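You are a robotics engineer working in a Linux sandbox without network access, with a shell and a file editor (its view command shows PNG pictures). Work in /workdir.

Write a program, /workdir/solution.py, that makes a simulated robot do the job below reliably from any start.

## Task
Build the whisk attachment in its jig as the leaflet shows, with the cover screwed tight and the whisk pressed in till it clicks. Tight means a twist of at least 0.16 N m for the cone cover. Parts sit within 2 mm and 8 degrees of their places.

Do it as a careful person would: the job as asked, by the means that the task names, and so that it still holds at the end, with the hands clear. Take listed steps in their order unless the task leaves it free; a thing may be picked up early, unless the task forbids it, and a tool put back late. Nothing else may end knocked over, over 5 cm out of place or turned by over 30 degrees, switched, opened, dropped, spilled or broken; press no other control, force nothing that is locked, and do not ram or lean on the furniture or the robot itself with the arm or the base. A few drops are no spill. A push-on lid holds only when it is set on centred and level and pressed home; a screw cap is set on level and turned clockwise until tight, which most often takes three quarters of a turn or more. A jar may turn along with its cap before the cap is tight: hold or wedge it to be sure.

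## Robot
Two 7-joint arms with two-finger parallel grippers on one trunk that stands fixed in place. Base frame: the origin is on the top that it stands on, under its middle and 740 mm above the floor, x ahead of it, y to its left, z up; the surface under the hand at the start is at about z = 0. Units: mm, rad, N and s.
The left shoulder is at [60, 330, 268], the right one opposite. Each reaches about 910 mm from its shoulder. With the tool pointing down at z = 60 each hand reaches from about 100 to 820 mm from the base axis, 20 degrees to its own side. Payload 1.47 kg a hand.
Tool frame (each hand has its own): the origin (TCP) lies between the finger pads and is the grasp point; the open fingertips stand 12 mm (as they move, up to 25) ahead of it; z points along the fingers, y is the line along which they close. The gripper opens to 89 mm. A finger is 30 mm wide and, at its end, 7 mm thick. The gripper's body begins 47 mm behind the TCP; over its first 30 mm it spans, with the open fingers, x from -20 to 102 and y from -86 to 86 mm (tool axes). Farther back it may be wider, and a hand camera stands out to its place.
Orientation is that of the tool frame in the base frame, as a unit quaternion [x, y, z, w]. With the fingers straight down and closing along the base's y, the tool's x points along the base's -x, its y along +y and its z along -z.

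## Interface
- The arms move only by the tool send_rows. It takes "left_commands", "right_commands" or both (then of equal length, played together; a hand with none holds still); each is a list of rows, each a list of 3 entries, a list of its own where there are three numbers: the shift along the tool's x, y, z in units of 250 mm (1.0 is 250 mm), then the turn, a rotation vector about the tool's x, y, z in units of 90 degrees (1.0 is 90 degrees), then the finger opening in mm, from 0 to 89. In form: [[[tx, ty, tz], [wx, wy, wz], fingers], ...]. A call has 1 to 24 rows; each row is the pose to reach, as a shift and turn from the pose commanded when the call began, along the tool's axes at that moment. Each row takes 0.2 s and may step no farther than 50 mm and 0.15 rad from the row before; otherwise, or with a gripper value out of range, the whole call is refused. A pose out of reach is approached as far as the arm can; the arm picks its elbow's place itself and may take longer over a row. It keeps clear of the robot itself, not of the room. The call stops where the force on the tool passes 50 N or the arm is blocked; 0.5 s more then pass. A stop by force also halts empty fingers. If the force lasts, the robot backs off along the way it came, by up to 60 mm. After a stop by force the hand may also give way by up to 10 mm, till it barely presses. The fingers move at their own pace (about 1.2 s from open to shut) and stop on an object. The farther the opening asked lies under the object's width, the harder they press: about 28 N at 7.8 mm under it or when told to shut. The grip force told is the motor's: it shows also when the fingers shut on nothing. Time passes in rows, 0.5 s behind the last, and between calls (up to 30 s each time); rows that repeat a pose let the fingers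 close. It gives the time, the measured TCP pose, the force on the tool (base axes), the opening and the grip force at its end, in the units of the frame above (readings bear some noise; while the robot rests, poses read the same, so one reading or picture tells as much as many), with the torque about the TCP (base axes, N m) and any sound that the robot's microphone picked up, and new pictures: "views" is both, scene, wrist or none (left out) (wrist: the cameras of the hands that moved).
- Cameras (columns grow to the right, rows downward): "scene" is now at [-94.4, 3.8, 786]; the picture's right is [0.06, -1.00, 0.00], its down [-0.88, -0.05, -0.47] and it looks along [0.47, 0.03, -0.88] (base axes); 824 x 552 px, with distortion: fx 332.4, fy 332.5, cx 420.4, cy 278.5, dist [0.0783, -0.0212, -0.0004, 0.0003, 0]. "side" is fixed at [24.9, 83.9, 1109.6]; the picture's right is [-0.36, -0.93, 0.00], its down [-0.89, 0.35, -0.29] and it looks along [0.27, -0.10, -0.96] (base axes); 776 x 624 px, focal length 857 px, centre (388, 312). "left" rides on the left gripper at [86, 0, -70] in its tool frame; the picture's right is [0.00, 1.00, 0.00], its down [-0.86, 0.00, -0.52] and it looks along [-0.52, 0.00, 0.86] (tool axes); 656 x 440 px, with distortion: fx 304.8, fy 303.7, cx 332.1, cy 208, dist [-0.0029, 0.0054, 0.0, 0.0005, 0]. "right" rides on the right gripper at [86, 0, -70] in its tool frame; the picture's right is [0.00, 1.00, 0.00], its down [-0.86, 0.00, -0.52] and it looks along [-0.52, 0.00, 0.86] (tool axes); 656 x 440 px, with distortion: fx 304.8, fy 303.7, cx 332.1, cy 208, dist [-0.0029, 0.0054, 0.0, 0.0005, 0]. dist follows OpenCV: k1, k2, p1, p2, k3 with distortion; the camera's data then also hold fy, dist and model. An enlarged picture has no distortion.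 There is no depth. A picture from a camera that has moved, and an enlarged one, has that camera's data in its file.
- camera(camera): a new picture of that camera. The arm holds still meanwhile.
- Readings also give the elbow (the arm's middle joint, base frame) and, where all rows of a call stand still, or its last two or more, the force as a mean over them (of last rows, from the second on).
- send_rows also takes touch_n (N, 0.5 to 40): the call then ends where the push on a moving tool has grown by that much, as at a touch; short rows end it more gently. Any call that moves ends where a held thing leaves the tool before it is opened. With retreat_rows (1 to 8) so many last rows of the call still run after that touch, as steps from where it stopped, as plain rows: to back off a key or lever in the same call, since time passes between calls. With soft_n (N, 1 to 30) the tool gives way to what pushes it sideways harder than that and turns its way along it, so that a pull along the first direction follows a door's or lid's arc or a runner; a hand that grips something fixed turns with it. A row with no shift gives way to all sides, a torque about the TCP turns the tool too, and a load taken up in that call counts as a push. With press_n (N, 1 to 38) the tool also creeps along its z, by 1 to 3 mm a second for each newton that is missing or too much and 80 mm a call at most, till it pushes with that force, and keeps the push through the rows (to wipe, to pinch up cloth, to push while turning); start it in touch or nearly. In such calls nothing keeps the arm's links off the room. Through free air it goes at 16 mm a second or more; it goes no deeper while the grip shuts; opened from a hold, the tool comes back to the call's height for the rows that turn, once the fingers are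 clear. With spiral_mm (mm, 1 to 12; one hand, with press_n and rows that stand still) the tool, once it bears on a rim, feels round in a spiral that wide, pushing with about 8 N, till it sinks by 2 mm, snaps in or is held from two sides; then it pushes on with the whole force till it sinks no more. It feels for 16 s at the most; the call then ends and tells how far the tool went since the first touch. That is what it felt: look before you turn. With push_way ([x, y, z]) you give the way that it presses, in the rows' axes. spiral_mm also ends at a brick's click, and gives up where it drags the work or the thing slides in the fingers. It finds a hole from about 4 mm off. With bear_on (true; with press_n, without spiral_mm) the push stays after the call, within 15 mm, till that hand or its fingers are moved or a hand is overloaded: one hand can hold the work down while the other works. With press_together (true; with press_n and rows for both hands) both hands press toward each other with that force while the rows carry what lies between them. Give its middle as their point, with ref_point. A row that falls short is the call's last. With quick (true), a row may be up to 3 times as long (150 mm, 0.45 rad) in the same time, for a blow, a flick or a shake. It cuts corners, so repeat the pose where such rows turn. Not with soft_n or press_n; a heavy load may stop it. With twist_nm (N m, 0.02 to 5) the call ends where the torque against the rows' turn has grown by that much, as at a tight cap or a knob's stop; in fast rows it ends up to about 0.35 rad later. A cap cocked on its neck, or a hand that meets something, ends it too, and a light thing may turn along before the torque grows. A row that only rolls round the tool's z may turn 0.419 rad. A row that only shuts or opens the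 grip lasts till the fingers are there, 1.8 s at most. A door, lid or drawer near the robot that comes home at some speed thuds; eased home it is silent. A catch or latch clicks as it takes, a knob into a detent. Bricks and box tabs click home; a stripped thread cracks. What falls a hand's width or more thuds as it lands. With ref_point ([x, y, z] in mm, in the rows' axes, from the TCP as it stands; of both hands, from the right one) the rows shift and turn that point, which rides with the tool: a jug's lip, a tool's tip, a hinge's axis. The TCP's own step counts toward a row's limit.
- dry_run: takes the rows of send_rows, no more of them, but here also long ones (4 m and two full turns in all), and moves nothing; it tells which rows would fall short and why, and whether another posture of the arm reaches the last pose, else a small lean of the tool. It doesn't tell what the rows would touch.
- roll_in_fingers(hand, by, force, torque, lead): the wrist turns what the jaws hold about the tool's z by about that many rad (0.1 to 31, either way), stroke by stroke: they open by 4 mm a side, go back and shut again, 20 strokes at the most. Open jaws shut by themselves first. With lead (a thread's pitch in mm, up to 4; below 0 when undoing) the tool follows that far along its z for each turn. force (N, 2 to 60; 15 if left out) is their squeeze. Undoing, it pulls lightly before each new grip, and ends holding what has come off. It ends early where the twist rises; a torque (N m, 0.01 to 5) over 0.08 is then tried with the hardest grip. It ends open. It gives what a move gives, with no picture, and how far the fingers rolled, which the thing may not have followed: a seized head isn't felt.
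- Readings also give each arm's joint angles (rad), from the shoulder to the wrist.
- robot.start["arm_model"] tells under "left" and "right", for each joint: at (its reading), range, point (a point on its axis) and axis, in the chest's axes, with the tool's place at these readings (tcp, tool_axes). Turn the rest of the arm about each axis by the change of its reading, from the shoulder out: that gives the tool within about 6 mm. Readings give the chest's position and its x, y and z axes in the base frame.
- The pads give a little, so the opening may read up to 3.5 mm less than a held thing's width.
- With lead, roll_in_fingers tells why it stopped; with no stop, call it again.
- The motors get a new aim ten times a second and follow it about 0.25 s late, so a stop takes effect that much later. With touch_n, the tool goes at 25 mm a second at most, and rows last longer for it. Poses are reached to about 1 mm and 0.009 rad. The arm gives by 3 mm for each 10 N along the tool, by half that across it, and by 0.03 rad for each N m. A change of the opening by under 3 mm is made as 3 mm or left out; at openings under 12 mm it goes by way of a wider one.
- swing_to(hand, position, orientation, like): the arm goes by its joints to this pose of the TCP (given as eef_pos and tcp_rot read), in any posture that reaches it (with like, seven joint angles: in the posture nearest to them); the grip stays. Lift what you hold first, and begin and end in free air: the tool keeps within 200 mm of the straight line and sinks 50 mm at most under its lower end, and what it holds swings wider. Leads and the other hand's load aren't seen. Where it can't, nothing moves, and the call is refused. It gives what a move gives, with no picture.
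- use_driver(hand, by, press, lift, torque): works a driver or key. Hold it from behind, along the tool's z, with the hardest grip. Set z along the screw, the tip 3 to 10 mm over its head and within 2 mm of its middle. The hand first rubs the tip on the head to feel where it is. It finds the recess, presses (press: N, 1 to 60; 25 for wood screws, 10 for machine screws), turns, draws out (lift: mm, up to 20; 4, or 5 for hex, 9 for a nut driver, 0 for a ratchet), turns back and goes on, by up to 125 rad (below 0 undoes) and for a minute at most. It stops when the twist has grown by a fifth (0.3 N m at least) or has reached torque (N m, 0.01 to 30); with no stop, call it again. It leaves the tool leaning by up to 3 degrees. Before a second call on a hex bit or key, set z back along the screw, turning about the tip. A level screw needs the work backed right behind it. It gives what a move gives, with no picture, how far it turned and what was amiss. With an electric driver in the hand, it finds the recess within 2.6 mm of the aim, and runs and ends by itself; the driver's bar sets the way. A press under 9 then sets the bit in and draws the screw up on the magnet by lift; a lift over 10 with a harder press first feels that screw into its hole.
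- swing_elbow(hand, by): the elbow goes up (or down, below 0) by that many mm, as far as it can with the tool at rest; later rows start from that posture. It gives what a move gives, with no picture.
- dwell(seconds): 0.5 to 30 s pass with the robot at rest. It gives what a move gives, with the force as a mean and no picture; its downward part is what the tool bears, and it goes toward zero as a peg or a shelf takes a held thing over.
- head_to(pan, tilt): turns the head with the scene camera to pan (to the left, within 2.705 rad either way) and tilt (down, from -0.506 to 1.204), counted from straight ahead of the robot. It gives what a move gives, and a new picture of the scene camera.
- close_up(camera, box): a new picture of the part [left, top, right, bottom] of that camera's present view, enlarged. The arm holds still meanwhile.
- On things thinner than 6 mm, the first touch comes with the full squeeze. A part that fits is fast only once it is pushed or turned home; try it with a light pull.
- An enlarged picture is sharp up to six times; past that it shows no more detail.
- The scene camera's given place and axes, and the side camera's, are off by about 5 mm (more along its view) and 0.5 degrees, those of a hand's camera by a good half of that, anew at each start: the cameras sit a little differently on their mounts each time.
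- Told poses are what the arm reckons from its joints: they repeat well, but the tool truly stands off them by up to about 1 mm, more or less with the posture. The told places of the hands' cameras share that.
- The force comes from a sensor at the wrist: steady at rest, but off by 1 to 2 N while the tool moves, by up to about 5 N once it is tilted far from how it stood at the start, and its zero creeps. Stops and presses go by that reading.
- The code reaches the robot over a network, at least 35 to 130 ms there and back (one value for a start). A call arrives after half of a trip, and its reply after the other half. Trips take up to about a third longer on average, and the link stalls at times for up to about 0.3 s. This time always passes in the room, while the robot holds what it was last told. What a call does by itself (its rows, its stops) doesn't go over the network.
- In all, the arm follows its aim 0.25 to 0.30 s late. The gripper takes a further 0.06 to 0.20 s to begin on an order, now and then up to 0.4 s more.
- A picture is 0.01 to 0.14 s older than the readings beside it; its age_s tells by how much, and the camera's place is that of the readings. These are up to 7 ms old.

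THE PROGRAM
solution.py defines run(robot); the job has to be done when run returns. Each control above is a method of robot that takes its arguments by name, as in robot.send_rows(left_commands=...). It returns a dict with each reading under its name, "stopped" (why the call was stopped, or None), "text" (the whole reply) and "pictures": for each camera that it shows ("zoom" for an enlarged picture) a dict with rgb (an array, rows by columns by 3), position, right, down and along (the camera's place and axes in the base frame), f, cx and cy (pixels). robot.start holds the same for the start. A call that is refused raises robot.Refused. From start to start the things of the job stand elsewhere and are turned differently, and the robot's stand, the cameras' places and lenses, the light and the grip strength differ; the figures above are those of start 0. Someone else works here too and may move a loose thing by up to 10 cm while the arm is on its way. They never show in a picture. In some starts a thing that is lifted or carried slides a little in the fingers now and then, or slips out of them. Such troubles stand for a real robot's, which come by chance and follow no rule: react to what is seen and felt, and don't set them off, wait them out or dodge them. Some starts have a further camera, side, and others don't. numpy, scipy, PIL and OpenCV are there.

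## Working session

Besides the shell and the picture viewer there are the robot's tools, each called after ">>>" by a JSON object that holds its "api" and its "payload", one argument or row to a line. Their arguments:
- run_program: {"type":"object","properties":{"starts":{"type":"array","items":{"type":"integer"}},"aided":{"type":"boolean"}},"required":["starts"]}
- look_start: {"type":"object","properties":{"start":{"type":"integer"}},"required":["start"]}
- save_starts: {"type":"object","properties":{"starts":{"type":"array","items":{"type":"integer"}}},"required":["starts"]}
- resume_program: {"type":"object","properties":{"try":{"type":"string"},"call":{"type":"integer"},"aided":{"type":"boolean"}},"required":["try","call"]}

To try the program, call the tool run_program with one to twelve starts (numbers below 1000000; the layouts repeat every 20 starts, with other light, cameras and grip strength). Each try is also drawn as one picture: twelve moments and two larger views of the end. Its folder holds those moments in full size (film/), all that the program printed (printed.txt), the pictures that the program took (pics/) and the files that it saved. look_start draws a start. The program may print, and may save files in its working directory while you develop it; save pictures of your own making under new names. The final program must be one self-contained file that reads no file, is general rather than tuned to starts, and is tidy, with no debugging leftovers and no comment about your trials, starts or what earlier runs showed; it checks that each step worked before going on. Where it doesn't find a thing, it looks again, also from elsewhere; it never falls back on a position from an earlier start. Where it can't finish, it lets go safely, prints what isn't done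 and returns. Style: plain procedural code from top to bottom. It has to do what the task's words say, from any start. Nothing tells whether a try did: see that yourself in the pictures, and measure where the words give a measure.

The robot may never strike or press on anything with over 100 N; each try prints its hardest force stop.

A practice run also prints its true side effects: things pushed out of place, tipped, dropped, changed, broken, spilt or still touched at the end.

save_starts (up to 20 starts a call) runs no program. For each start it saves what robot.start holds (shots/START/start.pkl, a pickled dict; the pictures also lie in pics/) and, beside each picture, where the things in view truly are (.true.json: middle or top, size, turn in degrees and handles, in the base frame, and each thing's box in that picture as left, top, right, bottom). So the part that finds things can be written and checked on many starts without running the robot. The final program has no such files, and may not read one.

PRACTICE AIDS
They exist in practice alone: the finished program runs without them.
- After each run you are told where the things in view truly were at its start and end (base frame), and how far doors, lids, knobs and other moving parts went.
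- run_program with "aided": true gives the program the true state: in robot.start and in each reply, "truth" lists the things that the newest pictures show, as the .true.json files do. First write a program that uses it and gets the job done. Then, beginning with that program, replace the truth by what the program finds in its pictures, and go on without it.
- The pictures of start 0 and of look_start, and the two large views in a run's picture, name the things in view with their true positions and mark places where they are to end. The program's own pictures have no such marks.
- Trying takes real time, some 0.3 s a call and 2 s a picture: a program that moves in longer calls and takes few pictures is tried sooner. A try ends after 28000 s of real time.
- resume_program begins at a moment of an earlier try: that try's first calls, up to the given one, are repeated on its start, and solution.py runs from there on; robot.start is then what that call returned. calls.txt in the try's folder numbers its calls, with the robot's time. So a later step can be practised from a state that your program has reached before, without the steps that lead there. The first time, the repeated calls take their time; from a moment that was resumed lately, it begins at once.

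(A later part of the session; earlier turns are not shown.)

```bash
cd /workdir; cat dev/src/50_find.py
```

```text
# ---------------------------------------------------------------- finding things

MAP_CORNER = np.array([-40.0, -700.0])
PROPPED = [1.24, 0.72]


def wide_view(robot, camera, whole, focal):
    """One large, sharp picture of what the camera faces, joined from six enlarged ones."""
    axes = np.stack([whole["right"], whole["down"], whole["along"]], 1)
    lens = np.array([[focal, 0, 1100], [0, focal, 500], [0, 0, 1.0]])
    canvas = np.zeros((1000, 2200, 3), np.uint8)
    for middle in [(x, y) for x in (0, -756, 756) for y in (-249, 249)]:
        corners = [whole["cx"], whole["cy"]] + whole["f"] / focal * (middle + np.outer([-1, 1], [406, 273]))
        box = np.clip(corners, 0, whole["rgb"].shape[1::-1]).ravel().tolist()
        tile = robot.close_up(camera=camera, box=box)["pictures"]["zoom"]
        rays = np.linalg.inv([[tile["f"], 0, tile["cx"] - 0.5], [0, tile["f"], tile["cy"] - 0.5], [0, 0, 1]])
        warp = lens @ axes.T @ np.stack([tile["right"], tile["down"], tile["along"]], 1) @ rays
        piece = cv2.warpPerspective(tile["rgb"], warp, canvas.shape[1::-1], borderMode=cv2.BORDER_REPLICATE)
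        inside = cv2.warpPerspective(np.ones(tile["rgb"].shape[:2], np.uint8), warp, canvas.shape[1::-1]) > 0
        shared = inside & (canvas.min(2) > 30) & (canvas.max(2) < 170)
        gain = np.median(canvas[shared] / (piece[shared] + 0.1), 0) if shared.sum() > 500 else 1
        fresh = inside & (canvas.max(2) == 0)
        canvas[fresh] = np.clip(piece[fresh] * gain, 1, 255)
    return make_view(dict(whole, rgb=canvas, f=focal, fy=focal, cx=1100.5, cy=500.5))


def bench_map(view):
    """The picture laid flat on the bench, a millimetre to the pixel, as the log of each colour over the bench's,
    and where it shows anything.  Rows count x and columns y from MAP_CORNER."""
    x, y = np.mgrid[:840, :1400] + MAP_CORNER[:, None, None]
    pixels = project(view, np.dstack([x, y, np.full(x.shape, 3.0)]))
    shown = within(view, pixels)
    flat = np.log(sample(cv2.blur(view["rgb"], (2, 2)), pixels + 0.5).astype(np.float32) + 6)
    view["bench"] = np.median(flat[shown & (x > 80) & (x < 560) & (np.abs(y) < 420)], 0)
    return (flat - view["bench"]) * shown[..., None], np.uint8(shown)


def map_cells(points):
    return np.int32(np.round(np.asarray(points)[:, :2] - MAP_CORNER))[:, ::-1]


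def disc_kernel(size):
    return cv2.getStructuringElement(cv2.MORPH_ELLIPSE, (size, size))


def quartered(image):
    return cv2.resize(image, None, fx=0.25, fy=0.25, interpolation=cv2.INTER_AREA)


def whiteness(flat):
    return np.clip((flat.mean(2) - 0.22) / 0.15, 0, 1) * (np.ptp(flat, axis=2) < 0.3)


def best_rectangle(mask, depth, width):
    """(score, level pose) of the rectangle that the mask fills most while it leaves the band round it empty."""
    small, found = quartered(mask), []
    x, y = 4.0 * np.mgrid[-30:31, -30:31]
    for turn in np.radians(np.r_[-87:91:3]):
        beyond = np.maximum(np.abs(x * np.cos(turn) + y * np.sin(turn)) - depth / 2,
                            np.abs(y * np.cos(turn) - x * np.sin(turn)) - width / 2)
        inner, band = beyond < 0, (beyond >= 0) & (beyond < 20)
        scores = cv2.filter2D(small, -1, inner / inner.sum() - band / band.sum(), borderType=cv2.BORDER_CONSTANT)
        _, score, _, (column, row) = cv2.minMaxLoc(scores)
        found.append((score, (np.r_[MAP_CORNER + 4 * np.array([row, column]) + 1.5, 0], spin(turn))))
    return max(found, key=first)


def cover_up(mask, view, pose, depth, width, height):
    """Blanks the place in the map that a box standing at the pose takes up."""
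    corners = np.array([(x * depth / 2, y * width / 2, z) for x in (-1, 1) for y in (-1, 1) for z in (0, height)])
    corners = on_plane(view, project(view, corners @ pose[1].T + np.r_[pose[0][:2], 0]), 3)
    cv2.fillConvexPoly(mask, cv2.convexHull(map_cells(corners)), 0)


def fit_top(view, name, pose, height):
    """Lays the top of the jig's plate or of the whisk holder on the picture, from its pose in the map."""
    middle = on_plane(view, project(view, pose[0] + 3 * UP), height)
    tries = [match(view, name, (middle, pose[1] @ spin(turn)), 12) for turn in np.linspace(-0.07, 0.07, 7)]
    return fit(view, name, max(tries, key=first)[1])


def find_jig(view):
    """The jig is a white plate with a blue ring."""
    flat, _ = bench_map(view)
    blue = np.clip((flat[..., 2] - flat[..., 0] - 0.4) / 0.2, 0, 1)
    near_blue = cv2.dilate(cv2.blur(blue, (9, 9)), np.ones((91, 91)))
    _, pose = best_rectangle(np.maximum(whiteness(flat), blue) * near_blue, 99, 125)
    pose, share = fit_top(view, "jig", pose, PLATE_TOP)
    if share < 0.4:
        raise Trouble("the jig isn't in sight")
    return pose


def leaflet_discs(view, outline):
    """The leaflet leans back from its foot, the side of its outline that faces the camera most, to the bench's wall."""
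    corners = cv2.approxPolyDP(cv2.convexHull(outline), 12, True)[:, 0, ::-1] + MAP_CORNER
    sides = []
    for a, b in zip(corners, np.roll(corners, 1, 0)):
        inward = (b - a)[::-1] * [1, -1]
        inward = inward * np.sign(inward @ (corners.mean(0) - a))
        sides.append((inward @ (a - view["eye"][:2]), (a + b) / 2, bearing_of(inward)))
    _, foot, turn = max(sides, key=first)
    depth, aside = ((outline[:, 0, ::-1] + MAP_CORNER - foot) @ spin(turn)[:2, :2]).T
    middle = (aside[depth < 18].min() + aside[depth < 18].max()) / 2
    blocks = np.array([(x, middle + y, 9, min(2 * x + 12, 270))
                       for x in range(2, 200, 12) for y in np.linspace(-206, 206, 36)]
                      + [(300, middle + y, 120, 100) for y in range(-780, 781, 60)])
    return np.c_[blocks[:, :2] @ spin(turn)[:2, :2].T + foot, blocks[:, 2:]]


def find_furniture(view, jig):
    """The discs that stand for the jig, the whisk holder and the leaflet; the map; where in it parts may show."""
    flat, free = bench_map(view)
    white, blocks = whiteness(flat), [jig_discs(jig)]
    cover_up(free, view, jig, 101, 129, PLATE_TOP)
    cover_up(free, view, jig, 62, 62, stack_top())
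    cover_up(free, view, (np.array([34, 0, 0]), np.eye(3)), 148, 72, 0)
    cover_up(free, view, (np.zeros(3), np.eye(3)), 90, 120, 0)
    score, holder = best_rectangle(white * free, 68, 132)
    if score > 0.6:
        holder, _ = fit_top(view, "holder", holder, HOLDER_TOP)
        blocks.append(slab(holder, 64, 134, HOLDER_TOP + 1))
        cover_up(free, view, holder, 66, 136, HOLDER_TOP)
    solid = cv2.morphologyEx(np.uint8(white * free > 0.5), cv2.MORPH_CLOSE, np.ones((7, 7)))
    cv2.drawContours(solid, cv2.findContours(solid, cv2.RETR_EXTERNAL, cv2.CHAIN_APPROX_SIMPLE)[0], -1, 1, -1)
    solid = cv2.morphologyEx(solid, cv2.MORPH_OPEN, disc_kernel(31))
    for outline in cv2.findContours(solid, cv2.RETR_EXTERNAL, cv2.CHAIN_APPROX_SIMPLE)[0]:
        if cv2.contourArea(outline) > 20000:
            cv2.drawContours(free, [outline], -1, 0, -1)
            cv2.drawContours(free, [outline], -1, 0, 9)
            if outline[:, 0, 1].max() + MAP_CORNER[0] > 500:
                blocks.append(leaflet_discs(view, outline))
    return np.vstack(blocks), flat, free


def blots(flat, free):
    """(middle, half its extent) of each patch of the map that stands out from the bench.  Thin shadows and broad
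    areas don't count, and long patches come in pieces."""
    ground = np.uint8(np.clip(quartered(flat * free[..., None]) * 100 + 128, 0, 255))
    odd = flat - cv2.resize(cv2.medianBlur(ground, 31), flat.shape[1::-1]) / 100 + 1.28
    dark = cv2.morphologyEx(np.uint8(odd.mean(2) < -0.27) * free, cv2.MORPH_OPEN, disc_kernel(5))
    vivid = np.uint8((odd.mean(2) > 0.27) | (np.ptp(odd, axis=2) > 0.25)) * free
    vivid = cv2.morphologyEx(vivid, cv2.MORPH_OPEN, np.ones((2, 2)))
    odd = cv2.morphologyEx(dark | vivid, cv2.MORPH_CLOSE, disc_kernel(7))
    odd = cv2.morphologyEx(odd, cv2.MORPH_TOPHAT, np.ones((111, 111)))
    _, labels, stats, _ = cv2.connectedComponentsWithStats(odd)
    pieces = [np.float32(np.argwhere(labels[top:top + height, left:left + width] == label) + [top, left] + MAP_CORNER)
              for label, (left, top, width, height, area) in enumerate(stats) if label and area > 40]
    found = []
    while pieces:
        points = pieces.pop()
        middle, half = cv2.minEnclosingCircle(points)
        if half > 52:
            beyond = (points - middle) @ np.linalg.svd(points - middle, full_matrices=False)[2][0] > 0
            pieces += [points[beyond], points[~beyond]]
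        elif len(points) > 40 and middle[0] > 15 and abs(middle[1]) < 660 and np.linalg.norm(middle) < 800:
            found.append((np.r_[middle, 3], half))
    return found


def on_plate_rim(view, pixels):
    """Which of the pixels show the outline of the jig's plate."""
    x, y, _ = np.abs((on_plane(view, pixels, PLATE_TOP) - state["jig"][0]) @ state["jig"][1]).T
    return np.abs(np.maximum(x - PLATE[0] / 2, y - PLATE[1] / 2)) < 1


def merit_of(view, name, pose):
    """About 1 where the part truly is: by its edges, by its colour and, from afar, by the plain bench round it."""
    part, edges = PARTS[name], seen_edges(view, name, pose)
    size = pixels_per_mm(view, pose[0])
    if len(edges) < 25 or not within(view, project(view, middle_of(name, pose)), 0.7 * part["radius"] * size):
        return -1.0
    pixels = edge_normals(view, edges, pose)[0]
    hull = cv2.convexHull(np.int32(np.round(pixels)))
    left, top = np.maximum(hull.min((0, 1)) - int(5 * size), 0)
    right, bottom = hull.max((0, 1)) + int(5 * size)
    shades = np.log(view["rgb"][top:bottom, left:right] + 6.0) - view["bench"]
    shades = np.dstack([shades.mean(2), shades[..., 0] - shades[..., 1], shades[..., 2] - shades[..., 1]])
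    outside = cv2.fillConvexPoly(np.ones(shades.shape[:2], np.uint8), hull - [left, top], 0)
    outside = cv2.distanceTransform(outside, cv2.DIST_L2, 3) / size
    inner, band = shades[outside == 0], shades[(outside > 2) & (outside < 4.5)]
    colour = np.r_[np.percentile(inner[:, 0], 75), inner[:, 1:].mean(0)]
    spread = np.r_[0.3, 0.03 + 0.15 * np.abs(part["colour"][1:]).max() * np.ones(2)]
    shown = len(edges) / len(seen_edges(dict(view, solids=[], fingers=[]), name, pose))
    usual = part["usual"][1] if looks_fallen(name, pose) else max(part["usual"][0], 0.55 * ("fingers" in view))
    agreed, ways = agreement(view, name, pose)
    merit = accord(np.minimum(agreed, 1 - 0.85 * on_plate_rim(view, pixels)), ways) / usual * min(1, shown + 0.4)
    if "fingers" not in view:
        crowded = np.sum((band[:, 0] > 0.35) | (np.abs(band[:, 1:]).max(1) > 0.25)) / max(len(band), 1)
        merit = min(merit, 1.1) - 0.8 * crowded
    usual = np.array(part["colour"])
    if lying(pose):
        usual[1:] *= np.clip(colour[1:] @ usual[1:] / (usual[1:] @ usual[1:]), 0.35, 1.5)
    return merit - 0.03 * np.sum(((colour - usual) / spread) ** 2)


def rest_match(view, name, spot, radius, angles, fineness=3.0):
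    """(score, pose, angles) of the part resting near the spot at these angles: turn, slant and twist about its axis."""
    position, rotation = resting(name, spot, angles[0], angles[1])
    return *match(view, name, (position, rotation @ spin(angles[2])), radius, fineness), np.array(angles)


def search(view, name, spot, radius, slant):
    """(merit, pose): where within radius mm of the spot the part agrees best with the picture at about this slant."""
    period = TURN / PARTS[name]["folds"] if PARTS[name]["folds"] else 0
    twists, changes, tries = np.unique(np.arange(6) * period / 6), [], []
    starts = [[(0, slant, twist) for twist in twists]]
    if abs(slant) != QUARTER:
        sectors = np.split(np.linspace(0, TURN, 8 if slant > 1 else 24, endpoint=False), 4 if "fingers" in view else 2)
        starts = [[(turn, slant, twist) for turn in turns for twist in twists[::3]] for turns in sectors]
        changes = np.diag([0.13 / np.cos(slant), 0.08, period / 4])[:2 + bool(period)]
    for group in starts:
        _, pose, angles = max((rest_match(view, name, spot, radius, angles, 1.6 if len(changes) else 3)
                               for angles in group), key=first)
        for size, change in itertools.product((1, 1, 0.5, 0.25), changes):
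            middle = np.r_[middle_of(name, pose)[:2], spot[2]]
            _, pose, angles = max((rest_match(view, name, middle, 3, angles + k * size * change, 1.6 / size ** 0.5)
                                   for k in (0, -1, 1)), key=first)
        if merit_of(view, name, pose) > 0.1:
            pose, _ = locate(view, name, pose, 2)
        tries.append((merit_of(view, name, pose), pose))
    return max(tries, key=first)


def another_gear(view, name, pose, but):
    """Whether a small gear at this pose would show just where a known one does, but for the given one."""
    gears = [(name, pose)] + [(thing["name"], thing["pose"]) for thing in state["fitted"] + state["loose"]
                              if thing["name"] in SMALL_GEARS and thing is not but]
    pixels = project(view, [along(place, PARTS[gear]["height"] - 5) for gear, place in gears])
    near = np.linalg.norm(pixels[1:] - pixels[0], axis=1) < 7 * pixels_per_mm(view, pose[0])
    return name in SMALL_GEARS and near.any()


def search_closely(view, name, spots, radius, known=None):
    """(merit, pose) of the part near one of the spots in a hand's picture, be it standing, propped up or fallen.
    known is the loose thing that it has been noted as, if any."""
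    view["bench"] = np.log(np.median(view["rgb"][:len(view["rgb"]) * 2 // 3:4, ::4], (0, 1)) + 6)
    tries, on_bench, fallen = [], all(spot[2] == 0 for spot in spots), PARTS[name]["slants"]
    for slants, narrowed in (([QUARTER], False), (PROPPED + fallen, False), (fallen, True)):
        if narrowed:
            middle = middle_of(name, max(tries, key=first)[1])
            floor = min(spots, key=lambda spot: np.linalg.norm((spot - middle)[:2]))[2]
            spots, radius = [np.r_[middle[:2], floor]], 5
        tries += [search(view, name, spot, radius, slant) for spot in spots for slant in slants]
        tries = [(-1.0 if another_gear(view, name, pose, known) else merit, pose) for merit, pose in tries]
        if max(tries, key=first)[0] > 0.9 and on_bench:
            return max(tries, key=first)
    for merit, pose in sorted(tries, key=first)[-3:]:
        for reach in (2.5, 1.5) if merit > 0 else ():
            pose, _ = fit(view, name, pose, rise=4, lean=0.1, reach=reach)
        if not another_gear(view, name, pose, known):
            tries.append((merit_of(view, name, pose) - 0.03, pose))
    return max(tries, key=first)


def lying_whisk(spot, turn, twist, blocks):
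    """The pose of the whisk with its middle over spot, its balloon on the bench and its ferrule on what lies there."""
    steps, way = np.arange(0, 46, 3.0), spin(turn)[:2, 0]
    under = np.where(gaps(spot[:2] + np.outer(steps - 79.5, way), blocks) < -1, blocks[:, 3], 0).max(1)
    slant = np.min((21.5 - np.minimum(under, 17) - np.where(steps < 10, 2.5, 7)) / (125 - steps))
    position, rotation = resting("whisk", spot, turn, slant)
    return np.r_[position[:2], 21.5 - 125 * slant], rotation @ spin(twist)


def search_whisk(view, spot, turn, blocks):
    """(merit, pose) of the whisk that lies roughly with its middle over spot and its balloon that way."""
    for radius, turns, twists in ((18, np.linspace(-0.16, 0.16, 9), 3), (7, np.linspace(-0.03, 0.03, 5), 7)):
        score, pose = max((match(view, "whisk", lying_whisk(spot, turn + more, twist, blocks), radius, 1.6)
                           for more in turns for twist in np.arange(twists) * TURN / 8 / twists), key=first)
        spot, turn = middle_of("whisk", pose), bearing_of(pose[1][:, 2])
    return score / PARTS["whisk"]["usual"], pose


def whisk_hints(view, flat, free):
    """(middle, turn) for the places of the map where most fine edges run as the whisk's wires would."""
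    shown = cv2.circle(cv2.dilate(free, np.ones((41, 41))), map_cells([state["jig"][0]])[0].tolist(), 95, 1, -1)
    field = edge_field(dict(image=cv2.GaussianBlur(flat * 80, (0, 0), 0.7)), 1)[0] * shown[..., None]
    field = cv2.GaussianBlur(quartered(field), (0, 0), 0.7)
    edges, turns, scores = part_edges("whisk", np.array([-900.0, 0, 80]), True), np.arange(36) * TURN / 36, []
    for turn in turns:
        rows, columns = (spin(turn)[:2, :2] @ [edges[:, 2] - 79.5, edges[:, 1]] / 4 + 23.5).astype(int)
        kernel = np.zeros((47, 47, 2), np.float32)
        np.add.at(kernel, (rows, columns), doubled((spin(turn)[:2, :2] @ [edges[:, 5], edges[:, 4]]).T * [1, -1]))
        scores.append(sum(cv2.filter2D(field[..., k], -1, kernel[..., k], borderType=cv2.BORDER_CONSTANT)
                          for k in (0, 1)))
    scores, hints = np.array(scores), []
    for _ in range(8):
        k, row, column = np.unravel_index(scores.argmax(), scores.shape)
        middle = np.r_[MAP_CORNER + 4 * np.array([row, column]) + 1.5, 3]
        ferrule, balloon = (on_plane(view, project(view, middle + way * spin(turns[k])[:, 0]), z)
                            for way, z in ((-45, 10), (45, 22)))
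        hints.append(((ferrule + balloon) / 2, bearing_of(balloon - ferrule)))
        scores[np.arange(k - 3, k + 4) % 36, max(row - 12, 0):row + 13, max(column - 12, 0):column + 13] = 0
    return hints


def loose_ones(name):
    return [thing for thing in state["loose"] if thing["name"] == name]


def missing_parts():
    names = ORDER[len(state["fitted"]):]
    for thing in state["loose"]:
        names.remove(thing["name"])
    return names


def vacant(own):
    """Whether these discs keep off the robot, the leaflet, the wall, the jig's middle and the loose things.
    The whisk's wires may pass over them."""
    blocks = [discs(thing["name"], thing["pose"]) for thing in state["loose"] if thing["name"] != "whisk"]
    blocks += [[[*along(thing["pose"], height)[:2], 1, 0] for height in range(10, 46, 5)]
               for thing in state["loose"] if thing["name"] == "whisk"]
    blocks += [tall_furniture(), [*state["jig"][0][:2], 30, 0]]
    return apart(own, np.vstack(blocks)) > -3 and trunk_room(own) > -7


def doubt(name, spot, radius):
    """What speaks against a place where the part was looked for in vain."""
    return 0.35 * sum(other == name and np.linalg.norm((place - spot)[:2]) < radius
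                      for other, place in state["looked in vain"])


def unclaimed(view, free):
    """The free part of the map without the places where the known loose things show."""
    free = free.copy()
    for thing in state["loose"]:
        (position, rotation), edges = thing["pose"], seen_edges(view, thing["name"], thing["pose"])
        edges = edges[edges[:, 2] < 55]
        if len(edges):
            hull = cv2.convexHull(map_cells(on_plane(view, project(view, edges[:, :3] @ rotation.T + position), 3)))
            cv2.drawContours(cv2.fillConvexPoly(free, hull, 0), [hull], -1, 0, 5)
    return free


def has_room(name, pose):
    """Whether the part can be at this pose.  One that doesn't stand may rest on other things."""
    return vacant(discs(name, pose) * [1, 1, 0.4 if askew(pose) else 1, 1])


def sightings(view, name, spots, slants):
    """(merit, name, pose) of the part at these patches of the map, from where it was lost outward."""
    part, lost, found = PARTS[name], state["last had"].get(name, state["jig"][0]), []
    for spot, half in sorted(spots, key=lambda blot: np.linalg.norm((blot[0] - lost)[:2])):
        middle = on_plane(view, project(view, spot), part["height"] / 2) * [1, 1, 0]
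        for slant in slants if half > 0.55 * part["radius"] else []:
            merit, pose = search(view, name, middle, max(half - part["radius"], 0) + 8, slant)
            found += [(merit - doubt(name, middle, half + 15), name, pose)] * bool(has_room(name, pose))
        if missing_parts() == [name] and max(found, key=first, default=[0])[0] > 0.9:
            break
    return found


def note_parts(view, flat, free):
    """Adds the missing parts that the picture shows to the loose things: first standing ones, then fallen ones."""
    if "whisk" in missing_parts():
        merit, pose = max((search_whisk(view, spot, turn, obstacles())
                           for spot, turn in whisk_hints(view, flat, free)), key=first)
        if merit > 0.85:
            state["loose"].append(dict(name="whisk", pose=pose))
    tries = []
    for fallen, least in ((False, 0.75), (True, 0.5)):
        spots = [(spot, half) for spot, half in blots(flat, unclaimed(view, free))
                 if half > 36 or vacant(np.array([[*spot[:2], 5, 0]]))]
        for name in sorted(set(missing_parts()) - {"whisk"}):
            tries += sightings(view, name, spots, PROPPED + PARTS[name]["slants"] if fallen else [QUARTER])
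        for merit, name, pose in sorted(tries, key=lambda found: -found[0] - PARTS[found[1]]["radius"] / 100):
            if merit > least and name in missing_parts() and has_room(name, pose):
                state["loose"].append(dict(name=name, pose=pose))


def calibrate(robot, hand, jig):
    """Looks at the jig from several sides to learn how the hand's camera sits.  Gives the jig as this hand has it."""
    views, poses = [], []
    nearest = azimuth(hand, jig[0]) + SIDE[hand] * np.radians(25)
    for turn, back, height in ((0, 10, 170), (0, 30, 105), (1.1, 30, 105), (2.2, 30, 105)):
        yaw = nearest + SIDE[hand] * turn
        travel(robot, hand, np.r_[jig[0] + spin(yaw) @ [back, 0, height], yaw, 0], OPEN, rest=3)
        views.append(hand_view(robot, hand, jig[0], 78))
        pose, share = locate(views[-1], "jig", jig, 25 if not poses else 10, rise=5)
        pose, share = fit(views[-1], "jig", pose, rise=5, lean=0.01, reach=4)
        if share < 0.4:
            raise Trouble("the jig isn't where it was seen")
        poses.append(pose)
        jig = (np.r_[pose[0][:2], PLATE_TOP], spin(heading(pose[1])))
    start = unknown = np.r_[np.zeros(6), jig[0][:2], heading(jig[1])]
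    marks = []
    for view, pose in zip(views, poses):
        edges = seen_edges(view, "jig", pose)
        marks.append((view, edges[:, :3]) + snap(view, edges, pose, 2))

    def misses(trial):
        return np.concatenate([
            weight * ((project(remounted(view, trial[:6]), points @ spin(trial[8]).T + [*trial[6:8], PLATE_TOP])
                       - found) * normals).sum(1) for view, points, found, normals, weight in marks])

    for soft in (8, 4, 2, 1, 1):
        unknown = solve(misses, start, [3, 3, 3, 0.003, 0.003, 0.003, 20, 20, 0.2], unknown, soft)
    state[hand]["mount"] = state[hand]["mount"] + unknown[:6]
    return np.r_[unknown[6:8], PLATE_TOP], spin(unknown[8])


def look_closely(robot, name, centre):
    """Looks from two sides for a part that may have fallen on something near centre.  Says whether it was found."""
    hand, blocks, tries = nearer_hand(centre), obstacles(), [(0.0, None)]
    park(robot, OTHER[hand])
    for yaw in easy_yaw(hand, centre) + SIDE[hand] * np.array([0, 1.7]):
        pose = lifted_clear(hand, np.r_[(centre + spin(yaw) @ [50, 0, 0])[:2], 150, yaw, 0], OPEN, 30)
        if arm_room(hand, pose) < 20 or max(tries, key=first)[0] > 0.9:
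            continue
        travel(robot, hand, pose, OPEN, rest=3)
        for quarter in itertools.product((-37, 37), (-37, 37), [0]):
            middle = np.r_[centre[:2], 15] + quarter
            view = hand_view(robot, hand, middle, 50 + PARTS[name]["radius"])
            view["solids"] = [(thing["name"], thing["pose"]) for thing in state["fitted"]
                              if thing["name"] in ("cup", "cover")]
            spots = [floor_at(middle + shift, blocks) for shift in itertools.product((-25, 0, 25), (-25, 0, 25), [0])]
            merit, found = search_closely(view, name, [spot * [1, 1, spot[2] < 70] for spot in spots], 17)
            tries.append((merit - doubt(name, middle_of(name, found), 20), found))
    merit, found = max(tries, key=first)
    if merit > 0.6:
        state["loose"].append(dict(name=name, pose=found))
    return merit > 0.6


def look_around(robot, name):
    """Looks for a part with the hands' cameras where the head's can't see: by the mast, the arms and the jig.
    Says whether it was found."""
    jig = state["jig"][0]
    for x, y, yaw in ((230, 60, 3.3), (jig[0] + 40, 170, 1.2), (300, 470, 3.0), (jig[0] - 40, 400, 0.6)):
        for hand, side in SIDE.items():
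            park(robot, OTHER[hand])
            pose = lifted_clear(hand, np.array([x, side * y, 250, side * yaw, 0]), OPEN, 30)
            pose[3] = side * np.clip(yaw, side * azimuth(hand, pose) + 0.3, 9)
            travel(robot, hand, pose, OPEN, rest=3)
            view = wide_view(robot, hand, robot.camera(camera=hand)["pictures"][hand], 1100)
            view = remounted(view, state[hand]["mount"])
            flat, free = bench_map(view)
            for finger in np.split(finger_points(OPEN)[finger_points(OPEN)[:, 1].argsort()], 2):
                outline = on_plane(view, project(view, here(hand)[:3] + finger @ tool_axes(here(hand)).T), 3)
                cv2.fillConvexPoly(free, cv2.convexHull(map_cells(outline)), 0)
            note_parts(view, flat, cv2.erode(free, disc_kernel(9)))
            if loose_ones(name):
                return True
    return False


def head_view(robot):
    """A large picture of the bench from the head's camera, as far as it is known how that camera sits."""
    view = wide_view(robot, "scene", robot.head_to(pan=state["pan"], tilt=1.09)["pictures"]["scene"], 1400)
    return dict(view, eye=view["eye"] + state["head error"])


def survey(robot):
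    """Looks over the bench and notes where everything is.  The first time it also measures the jig with both hands."""
    for hand in SIDE:
        park(robot, hand, FOLDED)
    pan, view = state["pan"], head_view(robot)
    for hand in SIDE:
        park(robot, hand, READY)
    if state["jig"] is None:
        state["pan"] = 0.2 - 0.4 * (pan > 0)
        seen = find_jig(view)
        state["furniture"] = find_furniture(view, seen)[0]
        for hand in SIDE:
            park(robot, OTHER[hand])
            state[hand]["jig"] = calibrate(robot, hand, seen)
        state.update({"jig": state["right"]["jig"], "head error": state["right"]["jig"][0] - seen[0], "pan": pan})
        view["eye"] = view["eye"] + state["head error"]
    state["furniture"], flat, free = find_furniture(view, state["jig"])
    plain = cv2.medianBlur(free * np.uint8((np.abs(flat.mean(2)) < 0.4) & (np.ptp(flat, axis=2) < 0.2)), 5)
    state.update(loose=[], plain=cv2.distanceTransform(plain, cv2.DIST_L2, 3))
    note_parts(view, flat, free)
    state.update(surveyed=True, untouched=True)
```

```bash
cd /workdir; sed -n 535,562p runs/058_start268/log.txt | cut -c1-240; echo; sed -n 440,468p runs/058_start270/log.txt | cut -c1-240; echo;  sed -n 218,262p runs/058_start278/log.txt | cut -c1-240
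```

```text
[407] send l 883.5 469.4 190.7 114.8 y105.1 l-25.7 F -0.1 0.2 -0.5 T 0.0 q -0.1 0.3 0.6 2.0 -0.5 1.2 -0.5 g 0.1 w 72.5  
[408]   srch 157 cover 474.0 203.5 -0.0 y-0.0 t0.0 s 0.17
[408]   srch 158 cover 473.6 206.5 12.7 y-73.7 t25.8 s 0.26
[408]   srch 159 cover 458.0 182.2 25.8 y14.5 t61.4 s 0.34
[408]   srch 160 cover 480.8 189.2 52.3 y83.2 t180.0 s 0.38
[408]   srch 161 cover 451.0 183.5 30.7 y21.9 t92.3 s 0.33
[408]   srch 162 cover 487.3 179.9 43.2 y151.2 t120.9 s 0.41
[408]   srch 163 cover 475.7 184.6 52.3 y174.2 t180.0 s 0.15
[408]   srch 164 cover 450.9 184.6 30.7 y22.3 t92.3 s 0.33
[408]   srch 165 cover 488.4 181.4 42.5 y153.9 t119.8 s 0.37
[408]   fit 166 cover 488.5 181.0 43.1 y154.5 t120.0 s 0.35
[408]   fit 167 cover 488.5 181.1 43.1 y154.6 t120.2 s 0.34
[408]   fit 168 cover 480.4 189.9 51.8 y-63.2 t179.2 s 0.34
[408]   fit 169 cover 480.4 190.0 51.8 y-52.6 t179.2 s 0.33
[408]   fit 170 cover 487.2 180.4 43.2 y151.0 t122.1 s 0.38
[408]   fit 171 cover 487.2 180.0 43.3 y151.1 t121.8 s 0.38
[408]   fit 172 cover 472.3 211.5 41.6 y-72.8 t120.7 s 0.46
[408] TROUBLE the cover isn't where it was seen
[408] MARK trouble
[408] >> survey
[409] send l 893.8 328.5 459.5 320.5 y74.5 l-0.2 F 0.1 -0.2 -0.4 T -0.02 q -0.5 -0.6 0.0 2.3 0.0 1.4 -2.3 g 0.0 w 72.5  
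[410] swin l 896.1 330.5 460.1 319.9 y74.7 l0.1 F 0.1 0.0 -0.5 T -0.02 q 0.8 -1.0 -0.7 2.3 -0.6 1.7 -1.6 g 0.1 w 72.5  
[411] swin r 898.4 330.4 -460.2 320.4 y-74.5 l0.2 F -0.3 0.1 1.0 T 0.01 q 0.8 -1.0 -0.7 2.3 -0.6 1.7 -1.6 g 0.0 w 31.9  
[412] head r 899.5 330.1 -460.1 320.5 y-74.5 l0.2 F -0.4 0.1 0.9 T 0.0 q 0.8 -1.0 -0.7 2.3 -0.6 1.7 -1.6 g 0.0 w 31.9 pan=0.0 tilt=1.09 
[419] swin l 904.3 329.8 460.1 320.1 y74.2 l-0.2 F 0.1 0.2 -0.6 T -0.03 q -0.5 -0.6 0.0 2.3 0.0 1.4 -2.3 g 0.1 w 72.5  
[420] swin r 906.6 329.8 -460.1 319.9 y-74.6 l-0.1 F 0.0 0.2 0.9 T 0.0 q -0.4 -0.6 -0.0 2.3 -0.0 1.4 -2.3 g 0.0 w 31.5  
[420] NOTED 28s whisk 511 -198 T83; seal 238 169 MISSING ['cover']
[420] >> look_in_place cover

[333]   srch 137 cover 424.9 92.9 0.0 y0.0 t0.0 s 0.08
[333]   srch 138 cover 429.4 92.7 12.6 y-90.0 t25.8 s 0.28
[333]   srch 139 cover 425.8 101.4 19.9 y-89.2 t43.0 s 0.33
[333]   srch 140 cover 433.2 77.9 52.2 y-32.2 t180.0 s 0.2
[333]   srch 141 cover 416.8 69.8 32.1 y50.5 t95.7 s 0.34
[333]   srch 142 cover 442.9 73.5 41.1 y163.1 t117.5 s 0.4
[333]   srch 143 cover 431.2 76.1 52.2 y150.3 t180.0 s 0.18
[333]   srch 144 cover 446.5 84.1 31.2 y164.5 t93.4 s 0.39
[333]   srch 145 cover 442.5 75.5 39.4 y162.7 t115.2 s 0.4
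[333]   fit 146 cover 446.6 83.3 31.8 y165.3 t93.8 s 0.37
[333]   fit 147 cover 446.6 83.2 31.9 y165.3 t93.8 s 0.38
[333]   fit 148 cover 443.0 73.4 41.1 y163.2 t116.9 s 0.39
[333]   fit 149 cover 443.1 73.2 41.1 y163.1 t116.7 s 0.41
[333]   fit 150 cover 441.2 76.8 38.3 y160.5 t116.9 s 0.47
[333]   fit 151 cover 441.0 76.7 38.3 y159.8 t117.2 s 0.46
[333]   fit 152 cover 421.6 95.9 43.4 y-60.5 t121.5 s 0.5
[333] TROUBLE the cover isn't where it was seen
[333] MARK trouble
[333] >> survey
[334] send l 686.1 349.7 449.3 308.6 y78.0 l0.3 F 0.0 -0.1 -0.2 T -0.02 q -0.5 -0.6 0.0 2.3 0.0 1.4 -2.2 g 0.1 w 72.8  
[335] send l 687.2 330.1 459.4 320.5 y74.5 l-0.2 F 0.0 0.2 -0.1 T -0.02 q -0.5 -0.6 0.0 2.3 0.0 1.4 -2.3 g 0.0 w 72.8  
[336] swin l 689.4 329.6 460.1 320.1 y74.6 l0.1 F -0.3 0.1 0.0 T -0.02 q 0.8 -1.0 -0.7 2.3 -0.6 1.7 -1.6 g 0.1 w 72.8  
[337] swin r 691.6 330.7 -460.2 319.8 y-74.8 l0.2 F -0.8 -0.3 0.9 T 0.01 q 0.8 -1.0 -0.7 2.3 -0.6 1.7 -1.6 g 0.2 w 31.6  
[338] head r 692.7 330.4 -460.0 319.8 y-74.7 l0.1 F -0.8 -0.3 0.7 T 0.01 q 0.8 -1.0 -0.7 2.3 -0.6 1.7 -1.6 g 0.1 w 31.6 pan=0.0 tilt=1.09 
[345] swin l 697.0 329.9 460.0 319.9 y74.6 l-0.2 F 0.1 0.1 0.1 T -0.01 q -0.4 -0.6 0.0 2.3 -0.0 1.4 -2.3 g 0.0 w 72.8  
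[346] swin r 699.2 330.1 -460.2 319.6 y-74.3 l0.1 F -1.1 -0.4 0.9 T 0.02 q -0.4 -0.6 -0.0 2.3 -0.0 1.4 -2.3 g 0.1 w 31.6  
[346] NOTED 45s whisk 322 -90 T83; seal 353 357 MISSING ['cover']
[346] >> look_in_place cover
[347] send l 734.0 413.8 19.4 130.0 y29.5 l0.4 F -0.1 0.3 0.2 T -0.02 q 0.2 0.2 0.6 2.2 -0.1 0.8 -1.8 g 0.0 w 88.7  

[169] swin l 351.6 330.1 460.1 319.7 y74.2 l0.2 F 0.2 -0.5 -0.3 T 0.01 q -0.4 -0.6 -0.0 2.3 -0.0 1.4 -2.3 g 22.7 w 0.0  
[170] swin r 353.8 330.3 -460.1 319.5 y-74.3 l-0.2 F 0.0 -0.4 0.1 T 0.02 q -0.4 -0.6 -0.0 2.3 -0.0 1.4 -2.3 g 0.0 w 22.4  
[170] NOTED 29s whisk 328 -415 T83; spindle 274 -103; cover 296 239; bearing 492 -11; spacer 227 -48; planet 376 -126; planet 198 78; seal 281 62; ring gear 319 404; planet 346 30 MISSING []
[170] >> take planet
[171] send r 388.6 346.6 30.7 70.1 y-46.6 l0.1 F 0.2 0.0 0.0 T 0.02 q 0.2 0.3 0.7 2.3 -0.3 0.7 -1.2 g 0.1 w 27.6  
[172] send r 389.7 346.4 29.7 68.6 y-46.6 l0.1 F 0.2 -0.1 0.0 T 0.02 q 0.2 0.3 0.7 2.3 -0.3 0.7 -1.2 g 0.3 w 27.6  
[173]   srch 71 planet 344.7 25.2 0.0 y8.5 t0.0 s 1.07
[174] send r 390.9 344.7 25.6 64.1 y-46.6 l0.1 F 0.2 -0.1 0.0 T 0.02 q 0.2 0.3 0.7 2.3 -0.3 0.7 -1.2 g 0.1 w 27.6  
[175] send r 392.4 344.9 25.7 48.7 y-47.1 l-0.3 F 0.1 -0.3 0.4 T 0.02 q 0.2 0.3 0.7 2.3 -0.4 0.6 -1.2 g 0.1 w 27.6 touch=4 stopped in row 5 (right hand): TOUCH
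[175] TROUBLE the fingers didn't get down to the planet
[175] MARK trouble
[175] >> survey
[176] swin l 394.6 330.1 460.2 320.3 y74.6 l0.1 F 0.2 -0.4 -0.5 T 0.02 q 0.8 -1.0 -0.7 2.3 -0.6 1.7 -1.6 g 23.0 w 0.0  
[177] send r 399.0 331.8 -460.7 320.0 y-74.2 l0.3 F 0.4 -0.1 -0.1 T 0.02 q -0.5 -0.6 0.0 2.3 0.0 1.4 -2.3 g 0.0 w 27.6  
[178] send r 399.8 329.9 -459.3 320.0 y-74.7 l-0.4 F 0.3 -0.4 -0.1 T 0.02 q -0.5 -0.6 0.0 2.3 -0.0 1.4 -2.3 g 0.2 w 27.6  
[179] swin r 401.9 330.2 -460.0 319.9 y-74.6 l-0.2 F 0.2 -0.3 -0.1 T 0.02 q 0.8 -1.0 -0.7 2.3 -0.6 1.7 -1.6 g 0.0 w 27.6  
[180] head r 403.0 330.1 -459.8 319.9 y-74.6 l-0.2 F 0.1 -0.2 -0.1 T 0.02 q 0.8 -1.0 -0.7 2.3 -0.6 1.7 -1.6 g 0.2 w 27.6 pan=0.0 tilt=1.09 
[187] swin l 407.0 330.0 460.0 319.3 y74.7 l-0.0 F 0.2 -0.5 -0.8 T 0.02 q -0.4 -0.6 -0.0 2.3 -0.0 1.4 -2.3 g 22.5 w 0.0  
[188] swin r 409.1 329.9 -460.1 319.3 y-74.6 l-0.1 F 0.0 -0.2 0.0 T 0.02 q -0.4 -0.6 -0.0 2.3 -0.0 1.4 -2.3 g 0.1 w 27.6  
[188] NOTED 26s whisk 328 -415 T83; spindle 274 -103; cover 296 239; bearing 492 -11; planet 376 -126; spacer 227 -48; planet 198 78; seal 281 62; ring gear 319 404; planet 346 30 MISSING []
[188] >> take planet
[189] send r 443.1 344.5 30.7 69.8 y-46.4 l-0.1 F 0.3 -0.2 -0.1 T 0.02 q 0.2 0.3 0.7 2.3 -0.3 0.7 -1.2 g 0.0 w 27.6  
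[190]   srch 72 planet 345.2 25.6 0.0 y8.9 t0.0 s 1.09
[191] send r 444.2 345.5 25.8 64.5 y-46.4 l-0.1 F 0.2 -0.1 0.1 T 0.02 q 0.2 0.3 0.7 2.3 -0.3 0.7 -1.2 g 0.1 w 27.6  
[192] send r 445.8 346.2 25.6 48.8 y-47.0 l-0.1 F -0.1 -0.5 1.1 T 0.01 q 0.2 0.3 0.7 2.3 -0.4 0.6 -1.2 g 0.0 w 27.3 touch=4 stopped in row 5 (right hand): TOUCH
[192] TROUBLE the fingers didn't get down to the planet
[192] MARK trouble
[192] >> survey
[193] swin l 447.9 330.2 459.8 320.0 y74.5 l0.1 F -0.2 -0.6 -0.8 T 0.01 q 0.8 -1.0 -0.7 2.3 -0.6 1.7 -1.6 g 22.5 w 0.0  
[194] send r 452.3 332.0 -461.5 318.0 y-74.5 l0.4 F 0.4 0.0 -0.2 T 0.02 q -0.5 -0.6 0.0 2.3 0.0 1.4 -2.3 g 0.0 w 27.6  
[195] send r 453.1 330.3 -460.3 319.7 y-74.5 l-0.2 F 0.3 -0.1 -0.1 T 0.02 q -0.5 -0.6 0.0 2.3 0.0 1.4 -2.3 g 0.1 w 27.6  
[196] swin r 455.3 330.5 -460.4 319.3 y-74.5 l0.1 F 0.4 0.0 -0.1 T 0.02 q 0.8 -1.0 -0.7 2.3 -0.6 1.7 -1.6 g 0.1 w 27.6  
[197] head r 456.3 330.3 -460.3 319.4 y-74.5 l0.0 F 0.5 0.0 -0.1 T 0.02 q 0.8 -1.0 -0.7 2.3 -0.6 1.7 -1.6 g 0.1 w 27.6 pan=0.0 tilt=1.09 
[204] swin l 460.4 330.6 460.0 319.5 y74.3 l0.2 F 0.1 -0.8 -0.7 T 0.01 q -0.4 -0.6 -0.0 2.3 -0.0 1.4 -2.3 g 22.8 w 0.0  
[205] swin r 462.6 330.1 -460.4 319.5 y-74.4 l0.0 F 0.3 -0.1 -0.1 T 0.02 q -0.4 -0.6 -0.0 2.3 -0.0 1.4 -2.3 g 0.0 w 27.6  
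[205] NOTED 30s whisk 327 -415 T83; spindle 274 -103; cover 296 239; bearing 492 -11; planet 376 -126; spacer 228 -48; planet 198 78; seal 281 62; ring gear 319 404; planet 346 30 MISSING []
[205] >> take planet
[206] dry every row is in reach
[207] send r 497.7 351.0 26.5 106.0 y-46.5 l39.8 F 0.3 0.2 -0.3 T 0.06 q 0.0 0.3 0.6 2.2 0.7 0.9 -2.2 g 0.1 w 27.6  
[208] send r 498.8 349.8 25.1 63.1 y-46.5 l40.6 F 0.3 0.2 -0.3 T 0.07 q 0.0 0.4 0.6 2.2 0.7 0.8 -2.2 g 0.0 w 27.6  
[209]   srch 73 planet 341.7 29.0 0.0 y8.5 t0.0 s 1.12
[210] send r 499.9 345.6 24.3 47.8 y-46.9 l39.9 F 0.2 0.2 -0.4 T 0.06 q 0.1 0.4 0.6 2.2 0.7 0.8 -2.3 g 0.1 w 27.6  
[211] send r 501.4 346.7 24.8 36.7 y-47.0 l40.0 F 0.4 0.1 0.5 T 0.07 q 0.1 0.5 0.6 2.2 0.7 0.7 -2.3 g 0.1 w 27.6 touch=4 stopped in row 3 (right hand): TOUCH
[211] TROUBLE the fingers didn't get down to the planet
[211] MARK trouble
```

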